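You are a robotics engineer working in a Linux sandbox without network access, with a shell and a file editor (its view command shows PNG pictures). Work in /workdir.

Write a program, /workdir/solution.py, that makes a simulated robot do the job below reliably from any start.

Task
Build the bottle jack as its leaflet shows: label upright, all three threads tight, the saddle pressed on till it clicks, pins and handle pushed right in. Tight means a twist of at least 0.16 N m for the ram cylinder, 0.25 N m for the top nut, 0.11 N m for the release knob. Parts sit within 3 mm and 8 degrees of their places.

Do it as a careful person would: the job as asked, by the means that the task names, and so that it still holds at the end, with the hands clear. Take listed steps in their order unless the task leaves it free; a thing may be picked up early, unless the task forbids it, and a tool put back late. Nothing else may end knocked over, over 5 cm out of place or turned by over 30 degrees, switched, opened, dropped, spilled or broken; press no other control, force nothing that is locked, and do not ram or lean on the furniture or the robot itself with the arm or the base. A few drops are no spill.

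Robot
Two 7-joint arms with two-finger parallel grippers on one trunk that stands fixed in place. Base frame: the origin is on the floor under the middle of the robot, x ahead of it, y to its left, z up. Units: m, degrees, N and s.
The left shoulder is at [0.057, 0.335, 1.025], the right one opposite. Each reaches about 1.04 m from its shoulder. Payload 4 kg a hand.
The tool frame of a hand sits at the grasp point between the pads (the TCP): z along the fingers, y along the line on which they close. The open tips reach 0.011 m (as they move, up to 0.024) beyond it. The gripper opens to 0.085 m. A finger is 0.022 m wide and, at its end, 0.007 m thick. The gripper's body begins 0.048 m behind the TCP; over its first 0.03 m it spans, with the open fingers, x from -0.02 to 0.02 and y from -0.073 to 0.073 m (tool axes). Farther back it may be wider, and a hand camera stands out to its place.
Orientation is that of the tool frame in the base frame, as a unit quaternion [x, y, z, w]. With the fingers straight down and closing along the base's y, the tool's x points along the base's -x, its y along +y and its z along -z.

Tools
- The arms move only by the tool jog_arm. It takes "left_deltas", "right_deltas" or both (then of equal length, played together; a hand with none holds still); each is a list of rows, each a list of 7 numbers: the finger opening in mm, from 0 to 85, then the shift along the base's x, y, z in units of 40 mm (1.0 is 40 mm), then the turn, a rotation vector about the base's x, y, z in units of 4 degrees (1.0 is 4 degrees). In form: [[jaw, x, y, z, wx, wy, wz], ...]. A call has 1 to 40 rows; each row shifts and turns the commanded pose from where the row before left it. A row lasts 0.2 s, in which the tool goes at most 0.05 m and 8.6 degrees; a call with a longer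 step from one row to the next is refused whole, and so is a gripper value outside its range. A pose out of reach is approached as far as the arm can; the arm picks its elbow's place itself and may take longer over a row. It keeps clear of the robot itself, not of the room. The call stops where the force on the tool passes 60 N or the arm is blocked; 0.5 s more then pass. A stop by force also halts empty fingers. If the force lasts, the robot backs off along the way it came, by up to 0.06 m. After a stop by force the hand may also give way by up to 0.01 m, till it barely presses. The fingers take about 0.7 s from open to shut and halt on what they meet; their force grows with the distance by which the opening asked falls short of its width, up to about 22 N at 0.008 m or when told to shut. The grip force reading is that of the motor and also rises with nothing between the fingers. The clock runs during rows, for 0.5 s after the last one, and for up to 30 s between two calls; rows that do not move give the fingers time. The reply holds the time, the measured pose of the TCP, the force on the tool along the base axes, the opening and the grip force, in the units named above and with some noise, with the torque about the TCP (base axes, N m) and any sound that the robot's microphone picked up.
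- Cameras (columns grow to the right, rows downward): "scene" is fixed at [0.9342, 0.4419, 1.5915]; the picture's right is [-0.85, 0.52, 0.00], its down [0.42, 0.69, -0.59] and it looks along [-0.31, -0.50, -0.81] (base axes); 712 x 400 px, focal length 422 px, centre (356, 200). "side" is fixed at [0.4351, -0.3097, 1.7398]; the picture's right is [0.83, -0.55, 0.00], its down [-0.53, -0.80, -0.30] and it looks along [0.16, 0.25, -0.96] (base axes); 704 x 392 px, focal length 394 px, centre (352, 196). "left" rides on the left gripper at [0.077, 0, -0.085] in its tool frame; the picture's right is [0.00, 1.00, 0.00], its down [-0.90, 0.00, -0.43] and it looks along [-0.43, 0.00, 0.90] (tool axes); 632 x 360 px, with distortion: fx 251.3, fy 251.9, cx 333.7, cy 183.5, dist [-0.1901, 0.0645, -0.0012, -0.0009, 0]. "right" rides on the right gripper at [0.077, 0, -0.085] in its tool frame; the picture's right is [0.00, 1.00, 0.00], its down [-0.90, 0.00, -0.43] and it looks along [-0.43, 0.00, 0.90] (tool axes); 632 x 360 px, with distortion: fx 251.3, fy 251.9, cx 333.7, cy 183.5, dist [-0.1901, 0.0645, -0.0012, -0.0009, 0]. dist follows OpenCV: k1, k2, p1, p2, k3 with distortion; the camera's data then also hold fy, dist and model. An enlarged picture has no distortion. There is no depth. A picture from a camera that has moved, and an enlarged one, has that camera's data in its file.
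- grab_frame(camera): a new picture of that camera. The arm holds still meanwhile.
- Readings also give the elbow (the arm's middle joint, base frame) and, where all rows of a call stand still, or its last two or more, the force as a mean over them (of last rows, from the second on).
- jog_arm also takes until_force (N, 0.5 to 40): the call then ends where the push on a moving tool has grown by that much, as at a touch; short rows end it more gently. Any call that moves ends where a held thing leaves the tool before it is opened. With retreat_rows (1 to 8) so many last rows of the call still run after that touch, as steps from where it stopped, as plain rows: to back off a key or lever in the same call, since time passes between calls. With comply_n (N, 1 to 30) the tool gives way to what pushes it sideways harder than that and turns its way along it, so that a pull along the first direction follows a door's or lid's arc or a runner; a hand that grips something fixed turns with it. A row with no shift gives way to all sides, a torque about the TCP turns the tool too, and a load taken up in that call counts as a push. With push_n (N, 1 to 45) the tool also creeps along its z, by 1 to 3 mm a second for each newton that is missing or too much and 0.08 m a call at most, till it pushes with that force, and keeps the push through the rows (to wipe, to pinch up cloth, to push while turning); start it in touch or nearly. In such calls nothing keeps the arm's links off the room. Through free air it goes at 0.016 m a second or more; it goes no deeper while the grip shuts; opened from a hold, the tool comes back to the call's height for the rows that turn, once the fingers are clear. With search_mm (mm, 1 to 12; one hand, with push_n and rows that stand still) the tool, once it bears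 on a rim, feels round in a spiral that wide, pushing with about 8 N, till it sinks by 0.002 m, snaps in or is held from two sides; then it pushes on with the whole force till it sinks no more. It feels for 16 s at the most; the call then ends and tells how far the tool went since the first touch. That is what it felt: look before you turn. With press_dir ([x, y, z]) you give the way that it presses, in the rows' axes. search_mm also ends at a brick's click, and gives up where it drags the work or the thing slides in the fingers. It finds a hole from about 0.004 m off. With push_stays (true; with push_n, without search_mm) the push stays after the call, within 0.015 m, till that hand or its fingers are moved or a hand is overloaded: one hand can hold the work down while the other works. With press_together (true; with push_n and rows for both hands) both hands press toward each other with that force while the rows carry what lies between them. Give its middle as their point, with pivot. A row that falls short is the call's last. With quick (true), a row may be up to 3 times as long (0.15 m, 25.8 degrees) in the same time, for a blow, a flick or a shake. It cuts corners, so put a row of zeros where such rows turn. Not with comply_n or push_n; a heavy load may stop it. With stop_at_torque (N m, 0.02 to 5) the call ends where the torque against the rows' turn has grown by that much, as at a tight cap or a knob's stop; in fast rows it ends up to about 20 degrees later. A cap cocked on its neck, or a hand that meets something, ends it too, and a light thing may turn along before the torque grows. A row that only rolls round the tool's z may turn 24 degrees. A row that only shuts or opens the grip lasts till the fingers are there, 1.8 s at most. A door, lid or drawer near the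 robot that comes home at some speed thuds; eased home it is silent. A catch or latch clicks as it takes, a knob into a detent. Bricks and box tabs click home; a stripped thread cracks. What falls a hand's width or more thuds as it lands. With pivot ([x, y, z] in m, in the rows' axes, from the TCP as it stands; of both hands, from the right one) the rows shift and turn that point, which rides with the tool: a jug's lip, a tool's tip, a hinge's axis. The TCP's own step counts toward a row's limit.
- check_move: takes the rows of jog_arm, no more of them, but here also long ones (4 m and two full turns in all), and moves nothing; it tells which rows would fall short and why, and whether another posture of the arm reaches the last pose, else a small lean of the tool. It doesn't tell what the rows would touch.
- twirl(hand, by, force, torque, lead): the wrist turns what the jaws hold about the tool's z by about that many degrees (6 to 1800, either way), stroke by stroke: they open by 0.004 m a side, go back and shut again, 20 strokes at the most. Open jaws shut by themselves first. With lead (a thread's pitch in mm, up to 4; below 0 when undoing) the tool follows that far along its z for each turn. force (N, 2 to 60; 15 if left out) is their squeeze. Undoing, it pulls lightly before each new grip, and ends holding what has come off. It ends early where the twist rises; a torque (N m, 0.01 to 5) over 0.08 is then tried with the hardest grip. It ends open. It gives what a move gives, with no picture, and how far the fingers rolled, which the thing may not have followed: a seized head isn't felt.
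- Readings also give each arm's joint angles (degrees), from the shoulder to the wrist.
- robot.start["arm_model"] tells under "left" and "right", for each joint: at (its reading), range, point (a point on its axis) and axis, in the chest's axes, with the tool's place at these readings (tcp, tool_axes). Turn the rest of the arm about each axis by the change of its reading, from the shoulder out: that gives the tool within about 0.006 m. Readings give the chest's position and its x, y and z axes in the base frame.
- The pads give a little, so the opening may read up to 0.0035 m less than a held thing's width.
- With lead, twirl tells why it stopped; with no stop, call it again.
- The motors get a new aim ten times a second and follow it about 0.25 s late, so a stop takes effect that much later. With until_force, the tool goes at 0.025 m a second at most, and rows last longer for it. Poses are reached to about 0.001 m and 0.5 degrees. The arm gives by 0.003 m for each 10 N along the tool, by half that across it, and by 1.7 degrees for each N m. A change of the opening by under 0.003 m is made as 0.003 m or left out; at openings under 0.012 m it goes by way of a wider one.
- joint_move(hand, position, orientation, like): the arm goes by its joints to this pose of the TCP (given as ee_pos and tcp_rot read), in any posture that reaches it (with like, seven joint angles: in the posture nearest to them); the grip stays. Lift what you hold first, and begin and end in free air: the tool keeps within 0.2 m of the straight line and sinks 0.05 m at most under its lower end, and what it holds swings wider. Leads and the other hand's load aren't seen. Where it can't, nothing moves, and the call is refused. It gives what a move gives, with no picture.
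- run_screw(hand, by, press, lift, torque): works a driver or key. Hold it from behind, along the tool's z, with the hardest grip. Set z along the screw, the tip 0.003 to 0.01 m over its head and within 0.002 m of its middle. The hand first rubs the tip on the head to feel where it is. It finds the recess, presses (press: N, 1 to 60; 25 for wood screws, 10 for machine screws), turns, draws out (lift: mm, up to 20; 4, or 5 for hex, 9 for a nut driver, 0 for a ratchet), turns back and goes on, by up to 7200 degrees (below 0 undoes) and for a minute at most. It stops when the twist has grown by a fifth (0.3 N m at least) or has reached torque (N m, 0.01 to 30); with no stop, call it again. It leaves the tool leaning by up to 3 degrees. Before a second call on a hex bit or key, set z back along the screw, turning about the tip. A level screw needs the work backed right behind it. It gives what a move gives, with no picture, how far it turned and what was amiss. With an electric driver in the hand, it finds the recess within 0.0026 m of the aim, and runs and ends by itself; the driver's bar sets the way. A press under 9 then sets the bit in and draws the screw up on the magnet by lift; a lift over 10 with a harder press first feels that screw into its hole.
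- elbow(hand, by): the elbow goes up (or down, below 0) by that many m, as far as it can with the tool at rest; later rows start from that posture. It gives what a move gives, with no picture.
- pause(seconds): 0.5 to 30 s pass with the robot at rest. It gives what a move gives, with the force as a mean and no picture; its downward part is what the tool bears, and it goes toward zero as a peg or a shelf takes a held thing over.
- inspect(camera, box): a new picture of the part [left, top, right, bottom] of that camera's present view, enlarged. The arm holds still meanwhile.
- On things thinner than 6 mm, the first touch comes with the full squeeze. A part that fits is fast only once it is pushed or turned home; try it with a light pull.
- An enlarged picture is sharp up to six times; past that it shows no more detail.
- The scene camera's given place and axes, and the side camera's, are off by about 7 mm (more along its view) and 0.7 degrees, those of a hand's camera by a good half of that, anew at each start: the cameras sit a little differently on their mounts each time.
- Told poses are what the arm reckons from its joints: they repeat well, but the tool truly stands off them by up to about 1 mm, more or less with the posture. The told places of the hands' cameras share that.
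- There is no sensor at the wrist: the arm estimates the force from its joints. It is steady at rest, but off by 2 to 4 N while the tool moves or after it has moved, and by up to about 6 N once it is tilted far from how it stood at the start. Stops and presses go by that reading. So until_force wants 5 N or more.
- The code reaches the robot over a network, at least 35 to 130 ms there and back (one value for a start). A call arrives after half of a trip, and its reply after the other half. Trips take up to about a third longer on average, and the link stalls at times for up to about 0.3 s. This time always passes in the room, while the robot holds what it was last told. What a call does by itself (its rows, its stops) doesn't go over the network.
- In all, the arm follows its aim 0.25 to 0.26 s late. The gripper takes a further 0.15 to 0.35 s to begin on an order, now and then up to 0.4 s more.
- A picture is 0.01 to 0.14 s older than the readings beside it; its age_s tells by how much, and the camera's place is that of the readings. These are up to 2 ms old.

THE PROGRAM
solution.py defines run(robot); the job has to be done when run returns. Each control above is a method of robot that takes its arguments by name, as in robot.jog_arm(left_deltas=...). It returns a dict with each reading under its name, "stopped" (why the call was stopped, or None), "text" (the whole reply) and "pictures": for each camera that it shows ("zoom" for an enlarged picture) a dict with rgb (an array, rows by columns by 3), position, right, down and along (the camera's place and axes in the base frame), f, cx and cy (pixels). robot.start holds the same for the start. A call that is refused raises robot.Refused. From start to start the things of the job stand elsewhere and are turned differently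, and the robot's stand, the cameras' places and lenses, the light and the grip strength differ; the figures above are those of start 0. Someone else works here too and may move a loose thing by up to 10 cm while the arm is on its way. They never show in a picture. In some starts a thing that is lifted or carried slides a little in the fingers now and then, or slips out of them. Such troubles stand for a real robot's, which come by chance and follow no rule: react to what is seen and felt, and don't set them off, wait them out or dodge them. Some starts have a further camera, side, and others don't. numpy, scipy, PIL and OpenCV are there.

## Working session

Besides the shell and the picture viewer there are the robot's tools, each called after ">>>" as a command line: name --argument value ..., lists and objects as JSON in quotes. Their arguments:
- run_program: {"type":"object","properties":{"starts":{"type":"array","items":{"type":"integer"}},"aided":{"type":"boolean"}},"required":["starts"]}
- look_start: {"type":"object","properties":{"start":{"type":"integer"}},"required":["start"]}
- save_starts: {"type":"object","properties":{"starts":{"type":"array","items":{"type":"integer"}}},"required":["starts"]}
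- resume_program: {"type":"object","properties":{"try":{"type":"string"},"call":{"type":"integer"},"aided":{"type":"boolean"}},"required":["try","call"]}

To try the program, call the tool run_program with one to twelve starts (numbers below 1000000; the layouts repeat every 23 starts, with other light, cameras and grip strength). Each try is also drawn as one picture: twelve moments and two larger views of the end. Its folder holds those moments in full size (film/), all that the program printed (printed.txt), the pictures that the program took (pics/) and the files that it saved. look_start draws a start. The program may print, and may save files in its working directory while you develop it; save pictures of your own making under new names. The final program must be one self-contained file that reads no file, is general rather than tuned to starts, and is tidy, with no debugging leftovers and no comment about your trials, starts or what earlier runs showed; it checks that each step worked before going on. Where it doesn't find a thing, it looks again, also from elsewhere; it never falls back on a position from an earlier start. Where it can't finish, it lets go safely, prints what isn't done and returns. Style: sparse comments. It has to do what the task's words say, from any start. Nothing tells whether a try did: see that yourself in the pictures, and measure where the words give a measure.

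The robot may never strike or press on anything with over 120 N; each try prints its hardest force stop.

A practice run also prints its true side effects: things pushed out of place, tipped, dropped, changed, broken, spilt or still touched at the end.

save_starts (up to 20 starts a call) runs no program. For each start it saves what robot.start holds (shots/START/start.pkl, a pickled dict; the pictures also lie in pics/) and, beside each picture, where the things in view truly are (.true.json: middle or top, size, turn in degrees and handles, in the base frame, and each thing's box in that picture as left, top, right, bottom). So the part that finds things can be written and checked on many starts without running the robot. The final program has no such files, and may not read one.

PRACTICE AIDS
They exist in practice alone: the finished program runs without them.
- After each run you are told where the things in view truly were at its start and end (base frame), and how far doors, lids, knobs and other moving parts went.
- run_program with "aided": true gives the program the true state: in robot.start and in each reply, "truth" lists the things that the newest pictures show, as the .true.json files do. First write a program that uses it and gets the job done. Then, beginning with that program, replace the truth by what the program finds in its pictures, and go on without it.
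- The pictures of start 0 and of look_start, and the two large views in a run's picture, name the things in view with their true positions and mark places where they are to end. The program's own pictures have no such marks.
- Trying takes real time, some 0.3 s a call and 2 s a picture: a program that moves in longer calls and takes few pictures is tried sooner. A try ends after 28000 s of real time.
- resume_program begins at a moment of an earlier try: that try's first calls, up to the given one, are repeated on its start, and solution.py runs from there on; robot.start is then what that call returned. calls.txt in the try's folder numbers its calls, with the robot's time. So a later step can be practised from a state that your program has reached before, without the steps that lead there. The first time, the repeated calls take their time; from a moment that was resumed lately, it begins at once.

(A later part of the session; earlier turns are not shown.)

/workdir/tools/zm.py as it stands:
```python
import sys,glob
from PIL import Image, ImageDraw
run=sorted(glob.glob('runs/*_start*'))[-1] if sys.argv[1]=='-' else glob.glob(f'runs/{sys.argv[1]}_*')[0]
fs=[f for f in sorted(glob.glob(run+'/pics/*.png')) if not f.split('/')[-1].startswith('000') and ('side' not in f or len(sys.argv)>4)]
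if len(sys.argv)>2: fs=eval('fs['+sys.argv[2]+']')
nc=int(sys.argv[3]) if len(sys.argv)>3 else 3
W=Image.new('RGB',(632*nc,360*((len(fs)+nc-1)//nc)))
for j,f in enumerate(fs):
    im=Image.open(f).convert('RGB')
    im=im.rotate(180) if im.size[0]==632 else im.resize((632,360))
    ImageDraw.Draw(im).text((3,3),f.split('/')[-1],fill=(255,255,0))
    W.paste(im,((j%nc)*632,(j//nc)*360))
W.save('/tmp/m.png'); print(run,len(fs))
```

>>> run_program --starts '[14]' --aided true

```text
start 14: the program ran to its end; ended at 31 s after 22 calls; force stops 0; side effects: none; picture: runs/021_start14/film.png
truly, at the start (base frame, m): tank o-ring middle [0.53, 0.159, 0.769], turned -90.0 degrees; oil tank middle [0.697, 0.04, 0.79], turned -44.0 degrees; jack ram middle [0.63, 0.255, 0.82], turned -90.0 degrees; wiper ring middle [0.542, 0.254, 0.769], turned -90.0 degrees; pump plunger middle [0.575, -0.228, 0.786], turned -92.0 degrees; pump lever middle [0.395, 0.041, 0.753], turned 146.0 degrees; clevis pin middle [0.453, -0.227, 0.775], turned -92.0 degrees; clevis pin middle [0.451, -0.285, 0.775], turned -92.0 degrees; jack handle middle [0.532, -0.357, 0.778], turned -2.0 degrees; ram cylinder middle [0.706, -0.113, 0.756], turned -48.0 degrees; top nut middle [0.47, -0.123, 0.753], turned -128.0 degrees; jack saddle middle [0.635, -0.23, 0.758], turned -92.0 degrees; release knob middle [0.62, -0.142, 0.753], turned 12.0 degrees; jack parts board middle [0.622, 0.203, 0.755], turned -90.0 degrees; jack parts board middle [0.534, -0.292, 0.759], turned -92.0 degrees; jack base middle [0.589, -0.04, 0.788], turned -90.0 degrees
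truly, at the end (base frame, m): tank o-ring middle [0.53, 0.159, 0.769], turned -90.0 degrees; oil tank middle [0.697, 0.04, 0.79], turned -44.0 degrees; jack ram middle [0.63, 0.255, 0.82], turned -90.0 degrees; wiper ring middle [0.542, 0.254, 0.769], turned -90.0 degrees; pump plunger middle [0.575, -0.228, 0.786], turned -92.0 degrees; pump lever middle [0.395, 0.041, 0.753], turned 146.0 degrees; clevis pin middle [0.453, -0.227, 0.775], turned -92.0 degrees; clevis pin middle [0.451, -0.285, 0.775], turned -92.0 degrees; jack handle middle [0.532, -0.357, 0.778], turned -2.0 degrees; ram cylinder middle [0.706, -0.113, 0.756], turned -48.0 degrees; top nut middle [0.47, -0.123, 0.753], turned -128.0 degrees; jack saddle middle [0.635, -0.23, 0.758], turned -92.0 degrees; release knob middle [0.62, -0.142, 0.753], turned 12.0 degrees; jack base middle [0.589, -0.04, 0.788], turned -90.0 degrees; jack parts board middle [0.534, -0.292, 0.759], turned -92.0 degrees; o-ring carton middle [0.459, 0.426, 0.75], turned -4.0 degrees
```

```bash
cd /workdir; python3 tools/zm.py - : 2
```

```text
runs/021_start14 6
```

View /tmp/m.png

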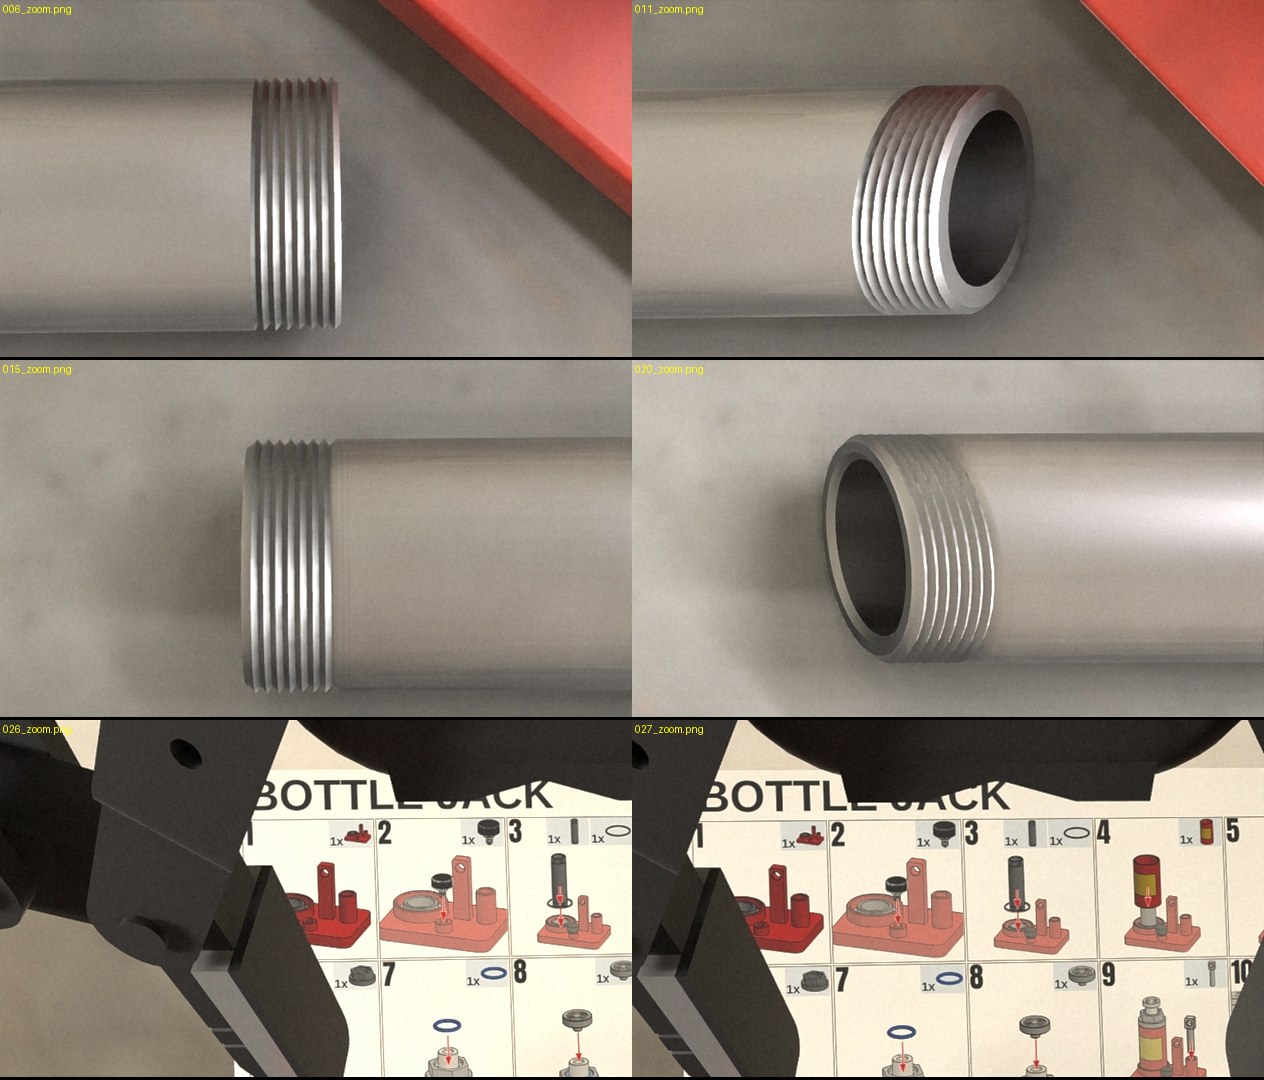

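```bash
cd /workdir; ls; ls src tools runs; wc -l src/* lib0.py tools/*; cat lib0.py
```

```text
lib0.py
pics
runs
shots
solution.py
src
start0
tools
runs:
002_start0
003_start0
004_start0
005_start0
006_start15
007_start14
008_start14
009_start14
010_start14
011_start14
012_start14
013_start14
014_start14
015_start14
016_start0
017_start0
018_start0
019_start14
020_start14
021_start14

src:
00_head.py
10_hand.py
20_vision.py

tools:
dev.py
kin0.py
lay.py
mont.py
pr.sh
px.py
zm.py
  269 src/00_head.py
   41 src/10_hand.py
  117 src/20_vision.py
   93 lib0.py
  143 tools/dev.py
   19 tools/kin0.py
   22 tools/lay.py
    9 tools/mont.py
    2 tools/pr.sh
   13 tools/px.py
   13 tools/zm.py
  741 total
import numpy as np, json, pickle
from scipy.spatial.transform import Rotation as Rot
np.set_printoptions(precision=4, suppress=True, linewidth=200)
def unit(v):
    v=np.asarray(v,float); return v/np.linalg.norm(v)
def rot(axis,deg): return Rot.from_rotvec(unit(axis)*np.radians(deg)).as_matrix()
DOWN=np.diag([-1.,1,-1])
def down(yaw=0,pitch=0): return rot([0,0,1],yaw)@rot([0,1,0],-pitch)@DOWN
class Arm:
    def __init__(s,robot,name):
        s.robot=robot; s.name=name; s.take(robot.start); s.jaw=s.opening*1000
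        s.jaw=min(85,s.jaw)
    def take(s,r):
        n=s.name; s.r=r
        s.p=np.array(r[n+'_ee_pos']); s.R=Rot.from_quat(r[n+'_tcp_rot']).as_matrix()
        s.opening=r[n+'_opening']; s.force=np.array(r[n+'_contact_force']); s.q=np.array(r[n+'_joint angles'])
        return r
    def say(s,tag=''):
        r=s.r;n=s.name
        print(tag,'t',r['clock'],'p',s.p,'rv',np.degrees(Rot.from_matrix(s.R@DOWN.T).as_rotvec()).round(2),'F',s.force,'T',r[n+'_ft_torque'],'open',s.opening,'gf',r[n+'_grip_force'],'q',s.q,'stop',r['stopped'])
        ex=[l for l in r['text'].split('\n') if not l.startswith(('left_','right_','chest','clock'))]
        if ex: print('    >>',ex)
    def jog(s,rows,**k):
        return s.take(s.robot.jog_arm(**{s.name+'_deltas':[[float(x) for x in r] for r in rows]},**k))
    def rows(s,p=None,R=None,step=0.04,turn=8,n=1):
        p=s.p if p is None else np.asarray(p,float); R=s.R if R is None else R
        d=p-s.p; w=np.degrees(Rot.from_matrix(R@s.R.T).as_rotvec())
        n=int(max(n,np.ceil(np.linalg.norm(d)/step),np.ceil(np.linalg.norm(w)/turn)))
        return [[s.jaw,*(d/n/0.04),*(w/n/4)]]*n
    def go(s,p=None,R=None,step=0.04,turn=8,jaw=None,**k):
        if jaw is not None: s.jaw=jaw
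        rows=s.rows(p,R,step,turn)
        for i in range(0,len(rows),40):
            r=s.jog(rows[i:i+40],**k)
            if r['stopped']: break
        return r
    def by(s,d,**k): return s.go(s.p+np.asarray(d,float),**k)
    def grip(s,jaw):
        s.jaw=jaw
        return s.jog([[jaw,0,0,0,0,0,0]])
    def cam_at(s,target,dist,R):
        along=R@np.array([-0.43,0,0.903]); c=np.asarray(target)-along*dist
        return c-R@np.array([0.077,0,-0.085])
def undist_proj(pic,X):
    X=np.atleast_2d(X)-pic['position']
    x=X@pic['right']/(X@pic['along']); y=X@pic['down']/(X@pic['along'])
    if 'dist' in pic:
        k1,k2,p1,p2,k3=pic['dist']; r2=x*x+y*y; g=1+k1*r2+k2*r2*r2+k3*r2**3
        x,y=x*g+2*p1*x*y+p2*(r2+2*x*x),y*g+p1*(r2+2*y*y)+2*p2*x*y
    return np.c_[pic['f']*x+pic['cx'],pic.get('fy',pic['f'])*y+pic['cy']]
def handcam(a):
    return dict(position=a.p+a.R@[0.077,0,-0.085],right=a.R@[0,1,0],down=a.R@[-0.9026,0,-0.4305],along=a.R@[-0.4305,0,0.9026],f=251.3,fy=251.9,cx=333.7,cy=183.5,dist=[-0.1901,0.0645,-0.0012,-0.0009,0])
def zoom(a,X,k=6):
    u,v=undist_proj(handcam(a),X)[0]; w,h=316/k,180/k
    u=np.clip(u,w,632-w); v=np.clip(v,h,360-h)
    return a.robot.inspect(camera=a.name,box=[int(round(t)) for t in (u-w,v-h,u+w,v+h)])['pictures']['zoom']
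def look(a,X,dist,R,k=6,off=0.0):
    p=a.cam_at(X,dist,R)+handcam(type('o',(),dict(p=np.zeros(3),R=R)))['down']*off*dist
    a.go(p,R)
    return zoom(a,X,k)
def truth(robot,*names,cam='side'):
    r=robot.grab_frame(camera=cam)
    t=r.get('truth')
    t=t['things'] if isinstance(t,dict) else t
    out={}
    for x in t:
        if x['name'] in names:
            print('   truth',{k:v for k,v in x.items() if k not in('box','size')}); out[x['name']]=x
    return out
def fk(m,q):
    R=np.eye(3); t=np.zeros(3); pts=[];axs=[]
    for a0,qq,p,ax in zip(m['at'],q,m['point'],m['axis']):
        p=np.array(p); ax=unit(ax)
        pts.append(R@p+t); axs.append(R@ax)
        Q=rot(ax,qq-a0)
        t=t+R@(p-Q@p); R=R@Q
    o=np.array([0,0,1.0248])
    return np.array(pts)+o,np.array(axs),R@np.array(m['tcp'])+t+o,R@np.array(m['tool_axes']).T
def jm(a,p,R,like=None):
    k={} if like is None else dict(like=[float(x) for x in like])
    try: a.take(a.robot.joint_move(hand=a.name,position=[float(x) for x in p],orientation=Rot.from_matrix(R).as_quat().tolist(),**k))
    except a.robot.Refused as e: print('refused',e)
def brief(a,tag=''):
    r=a.r; ex=[l for l in r['text'].split('\n') if not l.startswith(('left_','right_','chest','clock')) and 'joints allow' not in l]
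    print(tag,'t',r['clock'],a.p,np.degrees(Rot.from_matrix(a.R@DOWN.T).as_rotvec()).round(1),'F',a.force,'T',r[a.name+'_ft_torque'],'o',a.opening,'q',a.q,'el',r[a.name+'_elbow'],ex or '')
Arm.say=brief
def tr(robot,*names,cam='side'):
    r=robot.grab_frame(camera=cam); t=r.get('truth'); t=t['things'] if isinstance(t,dict) else t
    return ' | '.join(f"{x['name']} {x['centre']} y{x['yaw']:.0f} t{x['tilt']}" for x in t if any(n in x['name'] for n in names))
def yaw(a): return np.degrees(np.arctan2((a.R@DOWN.T)[1,0],(a.R@DOWN.T)[0,0])).round(1)
def short(a,tag=''):
    r=a.r; ex=[l[:110] for l in r['text'].split('\n') if not l.startswith(('left_','right_','chest','clock')) and 'joints allow' not in l]
    return f"{tag} t{r['clock']} {(a.p*1000).round(1)} y{yaw(a)} F{a.force} T{r[a.name+'_ft_torque']} o{a.opening*1000:.1f} g{r[a.name+'_grip_force']} {ex or ''}"
```

```bash
cd /workdir; cat src/00_head.py src/10_hand.py
```

```text
"""Builds the bottle jack with two arms, finding and checking every part by fitting its edges in pictures."""
from collections import namedtuple
from functools import lru_cache

import cv2
import numpy as np
from scipy.spatial.transform import Rotation

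MM = 0.001
X, Y, Z = np.eye(3)


# ---------------------------------------------------------------- geometry

def unit(v):
    v = np.asarray(v, float)
    return v / np.maximum(np.linalg.norm(v, axis=-1, keepdims=True), 1e-12)


def norm(v):
    return float(np.linalg.norm(v))


def wrap(degrees, period=360):
    return (degrees + period / 2) % period - period / 2


def shift(x=0.0, y=0.0, z=0.0):
    T = np.eye(4)
    T[:3, 3] = x if np.ndim(x) else (x, y, z)
    return T


def mm(x=0.0, y=0.0, z=0.0):
    return shift(x * MM, y * MM, z * MM)


def turn(axis, degrees, about=(0, 0, 0)):
    T = np.eye(4)
    T[:3, :3] = cv2.Rodrigues(unit(axis) * np.radians(degrees))[0]
    T[:3, 3] = about - T[:3, :3] @ about
    return T


def frame(p, y, z):
    """The pose at p with that z axis and a y axis as near to y as it can be."""
    z = unit(z)
    x = unit(np.cross(y, z))
    T = shift(p)
    T[:3, :3] = np.c_[x, np.cross(z, x), z]
    return T


def inv(T):
    out = np.eye(4)
    out[:3, :3] = T[:3, :3].T
    out[:3, 3] = -T[:3, :3].T @ T[:3, 3]
    return out


def apply(T, points):
    return np.asarray(points) @ T[:3, :3].T + T[:3, 3]


def pos(T):
    return T[:3, 3].copy()


def yaw_of(T):
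    return np.degrees(np.arctan2(T[1, 0], T[0, 0]))


def angle(a, b):
    return float(np.degrees(np.arccos(np.clip(unit(a) @ unit(b), -1, 1))))


def rotvec(R):
    return Rotation.from_matrix(R[:3, :3]).as_rotvec()


def twist_of(T):
    return np.r_[T[:3, 3], rotvec(T)]


def from_twist(v):
    T = shift(v[:3])
    T[:3, :3] = cv2.Rodrigues(np.array(v[3:], float))[0]
    return T


def blend(A, B, t):
    T = from_twist(np.r_[0, 0, 0, rotvec(B[:3, :3] @ A[:3, :3].T) * t]) @ A
    T[:3, 3] = pos(A) + (pos(B) - pos(A)) * t
    return T


def apart(A, B):
    """Distance and angle in degrees between two poses."""
    return norm(pos(A) - pos(B)), np.degrees(norm(rotvec(inv(A) @ B)))


def slack(x, y, z, rx, ry, rz):
    """How far a pose may be off along and about its own axes, in mm and degrees."""
    return np.r_[np.array([x, y, z]) * MM, np.radians([rx, ry, rz])]


EYE = np.eye(4)
ALONG_X = turn(Y, 90)
ALONG_Y = turn(X, -90)


class Solid:
    """A box (three half sizes) or a tube (inner radius, outer radius, half length) about the origin of T."""

    def __init__(self, T, size, tube=False):
        self.T, self.size, self.tube = T, np.asarray(size, float), tube
        self.radius = norm(self.size[1:] if tube else self.size)

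    def moved(self, T):
        return Solid(T @ self.T, self.size, self.tube)

    def local(self, points):
        return (points - self.T[:3, 3]) @ self.T[:3, :3]

    def distance(self, points):
        p = self.local(points)
        if self.tube:
            inner, outer, half = self.size
            r = np.hypot(p[:, 0], p[:, 1])
            d = np.c_[np.maximum(r - outer, inner - r) if inner else r - outer, np.abs(p[:, 2]) - half]
        else:
            d = np.abs(p) - self.size
        return np.linalg.norm(np.maximum(d, 0), axis=1) + np.minimum(d.max(1), 0)

    def hides(self, points, eye, skin=0.7 * MM):
        p = self.local(points)
        d = self.local(eye) - p + 1e-12
        axes = [2] if self.tube else [0, 1, 2]
        half = np.maximum(self.size[axes] - skin, 0.2 * MM)
        a, b = (-half - p[:, axes]) / d[:, axes], (half - p[:, axes]) / d[:, axes]
        near, far = np.maximum(np.minimum(a, b).max(1), 0), np.minimum(np.maximum(a, b).min(1), 1)
        if not self.tube:
            return near < far
        dd = (d[:, :2] ** 2).sum(1)
        mid = -(p[:, :2] * d[:, :2]).sum(1) / dd
        miss = (p[:, :2] ** 2).sum(1) - mid ** 2 * dd
        out = np.sqrt(np.maximum((self.size[1] - skin) ** 2 - miss, 0) / dd)
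        near, far = np.maximum(near, mid - out), np.minimum(far, mid + out)
        if not self.size[0]:
            return near < far
        bore = np.sqrt(np.maximum((self.size[0] + skin) ** 2 - miss, 0) / dd)
        return (near < far) & ((near < mid - bore) | (far > mid + bore))

    def surface(self, spacing):
        def ticks(half):
            return np.linspace(-half, half, int(np.ceil(2 * half / spacing)) + 1)
        if not self.tube:
            grid = np.stack(np.meshgrid(*map(ticks, self.size)), -1).reshape(-1, 3)
            return apply(self.T, grid[(np.abs(grid) > self.size - 1e-9).any(1)])
        inner, outer, half = self.size
        radii = (inner + outer) / 2 + ticks((outer - inner) / 2)
        circles = [(outer, z) for z in ticks(half)] + [(r, z) for r in radii[:-1] for z in (-half, half)]
        return apply(self.T, np.concatenate([circle(r, z, int(6.3 * r / spacing) + 1) for r, z in circles]))


def circle(r, z, count):
    a = np.arange(count) * 2 * np.pi / count
    return np.c_[r * np.cos(a), r * np.sin(a), np.full(count, z)]


def block(x0, x1, y0, y1, z0, z1, T=EYE):
    return Solid(T @ mm((x0 + x1) / 2, (y0 + y1) / 2, (z0 + z1) / 2), np.abs([x1 - x0, y1 - y0, z1 - z0]) * MM / 2)


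def tube(inner, outer, z0, z1, T=EYE):
    return Solid(T @ mm(z=(z0 + z1) / 2), np.array([inner, outer, (z1 - z0) / 2]) * MM, True)


def hidden(points, eye, solids):
    out = np.zeros(len(points), bool)
    if not len(points):
        return out
    middle = points.mean(0)
    reach = np.sqrt(((points - middle) ** 2).sum(1).max())
    ray = eye - middle
    for s in solids:
        c = s.T[:3, 3] - middle
        if norm(c - ray * np.clip(c @ ray / (ray @ ray), 0, 1)) < reach + s.radius:
            out |= s.hides(points, eye)
    return out


Edges = namedtuple("Edges", "at along weight")


class Shape:
    """Surfaces, for their creases and outlines, and plain solids, for what they hide or hit. Sizes are in mm."""

    def __init__(self, surfaces, solids):
        self.solids = solids
        self.at, self.along, self.length, self.left, self.right = map(np.concatenate, zip(*surfaces))
        self.sharp = (self.left * self.right).sum(1) < 0.85
        self.centre = (self.at.min(0) + self.at.max(0)) / 2
        self.radius = np.linalg.norm(self.at - self.centre, axis=1).max()
        self.hull = np.concatenate([s.surface(6 * MM) for s in solids] or [self.at])

    def placed(self, T):
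        return [s.moved(T) for s in self.solids]

    def seen(self, T, eye, others=()):
        """The edges that show from eye, in the shape's own frame."""
        local = apply(inv(T), eye)
        ray = local - self.at
        a, b = (self.left * ray).sum(1) > 0, (self.right * ray).sum(1) > 0
        i = np.flatnonzero((a != b) | (self.sharp & a))
        i = i[~hidden(self.at[i], local, self.solids)]
        i = i[~hidden(apply(T, self.at[i]), eye, others)]
        return Edges(self.at[i], self.along[i], self.length[i] * np.where(a[i] != b[i], 1.0, 0.5))


def loft(rings, T=EYE, spacing=2.5 * MM):
    """Edge samples of the skin over closed rings, each with the normals of the faces on its two sides."""
    v = apply(T, np.array(rings) * MM)
    nxt = np.roll(v, -1, 1)
    face = unit(np.cross(nxt[1:] - v[:-1], v[1:] - nxt[:-1]))
    start = np.r_[v[1:-1].reshape(-1, 3), v[:-1].reshape(-1, 3)]
    end = np.r_[nxt[1:-1].reshape(-1, 3), v[1:].reshape(-1, 3)]
    left = np.r_[face[:-1].reshape(-1, 3), face.reshape(-1, 3)]
    right = np.r_[face[1:].reshape(-1, 3), np.roll(face, 1, 1).reshape(-1, 3)]
    length = np.linalg.norm(end - start, axis=1)
    count = np.where((left * right).sum(1) < 0.9999, np.ceil(length / spacing), 0).astype(int)
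    i = np.repeat(np.arange(len(count)), count)
    t = (np.arange(len(i)) - (np.cumsum(count) - count)[i] + 0.5) / count[i]
    return start[i] + (end - start)[i] * t[:, None], unit(end - start)[i], length[i] / count[i], left[i], right[i]


def lathe(profile, T=EYE, sides=48):
    """The profile (radius, height) runs outward along the bottom, up the outside and inward along the top."""
    return loft([circle(r, z, sides) for r, z in profile], T)


def prism(outline, z0, z1, bevel=0.0, T=EYE):
    outline = np.array(outline, float)
    middle = (outline.min(0) + outline.max(0)) / 2
    half = outline.max(0) - middle
    inset = middle + (outline - middle) * (1 - bevel / half)
    levels = [(outline * 0 + middle, z0), (inset, z0), (outline, z0 + bevel),
              (outline, z1 - bevel), (inset, z1), (outline * 0 + middle, z1)]
    if not bevel:
        levels = levels[:2] + levels[4:]
    return loft([np.c_[o, np.full(len(o), z)] for o, z in levels], T)


def rectangle(x0, x1, y0, y1, radius=0.0):
    corners = [(x1 - radius, y1 - radius), (x0 + radius, y1 - radius), (x0 + radius, y0 + radius), (x1 - radius, y0 + radius)]
    arc = np.radians(np.linspace(0, 90, 7) if radius else [0])
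    return [(x + radius * np.cos(a + k * np.pi / 2), y + radius * np.sin(a + k * np.pi / 2))
            for k, (x, y) in enumerate(corners) for a in arc]


def cross_hole(radius, half, bevel, T):
    return lathe([(radius + 2, half), (radius + bevel, half), (radius, half - bevel),
                  (radius, bevel - half), (radius + bevel, -half), (radius + 2, -half)], T, 32)


def torus(middle, thick):
    a = np.radians(np.arange(-1, 17) * 22.5)
    return lathe(np.c_[middle + thick * np.cos(a), thick * np.sin(a)])


# ---------------------------------------------------------------- the gripper

MOUNT = frame([0.077, 0, -0.0845], [-0.9026, 0, -0.4305], [-0.4305, 0, 0.9026])


def tip_reach(opening):
    """How far the fingertips stand beyond the TCP at that opening, in mm."""
    return np.sqrt(57.5 ** 2 - (opening / 2 - 5.7) ** 2) - 33


def link(a, b, thick, wide):
    a, b = np.array([0, *a]), np.array([0, *b])
    return block(-thick, thick, -wide, wide, -thick / 2, norm(b - a) + thick / 2, frame(a * MM, X, b - a))


@lru_cache(None)
def gripper(opening):
    """Pads and the rest of the hand as solids in the tool frame; the opening is in whole mm."""
    y, tip = opening / 2, tip_reach(opening)
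    knuckle = np.array([y + 7.5, tip - 44.5])
    swing = np.arctan2(37, 44) - np.arctan2(knuckle[0] - 13.2, knuckle[1] + 77.5)
    crank = np.array([30.6, -83.5]) + 31.8 * np.array([np.cos(swing - 0.13), np.sin(swing - 0.13)])
    pads = [block(-11, 11, y, y + 7.5, tip - 37.5, tip)]
    body = [block(-8, 8, y + 7, y + 13, tip - 40, tip - 9),
            block(-13.5, 13.5, y + 1, y + 29, tip - 56, tip - 38),
            link((13.2, -77.5), knuckle, 6, 19.5),
            link(crank, knuckle + (18, -6.5), 6, 14),
            link((30.6, -83.5), crank, 7, 10)]
    pads, body = ([s.moved(turn(Z, a)) for s in side for a in (0, 180)] for side in (pads, body))
    body += [block(-30, 30, -38, 38, -100, -64), tube(0, 43, -220, -88),
             block(30, 100, -24, 24, -128, -72), block(0, 85, -48, 48, -205, -140)]
    return pads, body


def pad_faces(opening):
    """The light side faces of the pads, which the hand's camera always sees."""
    y, tip = opening / 2, tip_reach(opening)
    faces = [prism(rectangle(-tip, 37.5 - tip, a, a + 6.5), 10.9, 11, 0, ALONG_X) for a in (y + 1, -y - 7.5)]
    return Shape(faces, []).seen(EYE, pos(MOUNT))
```

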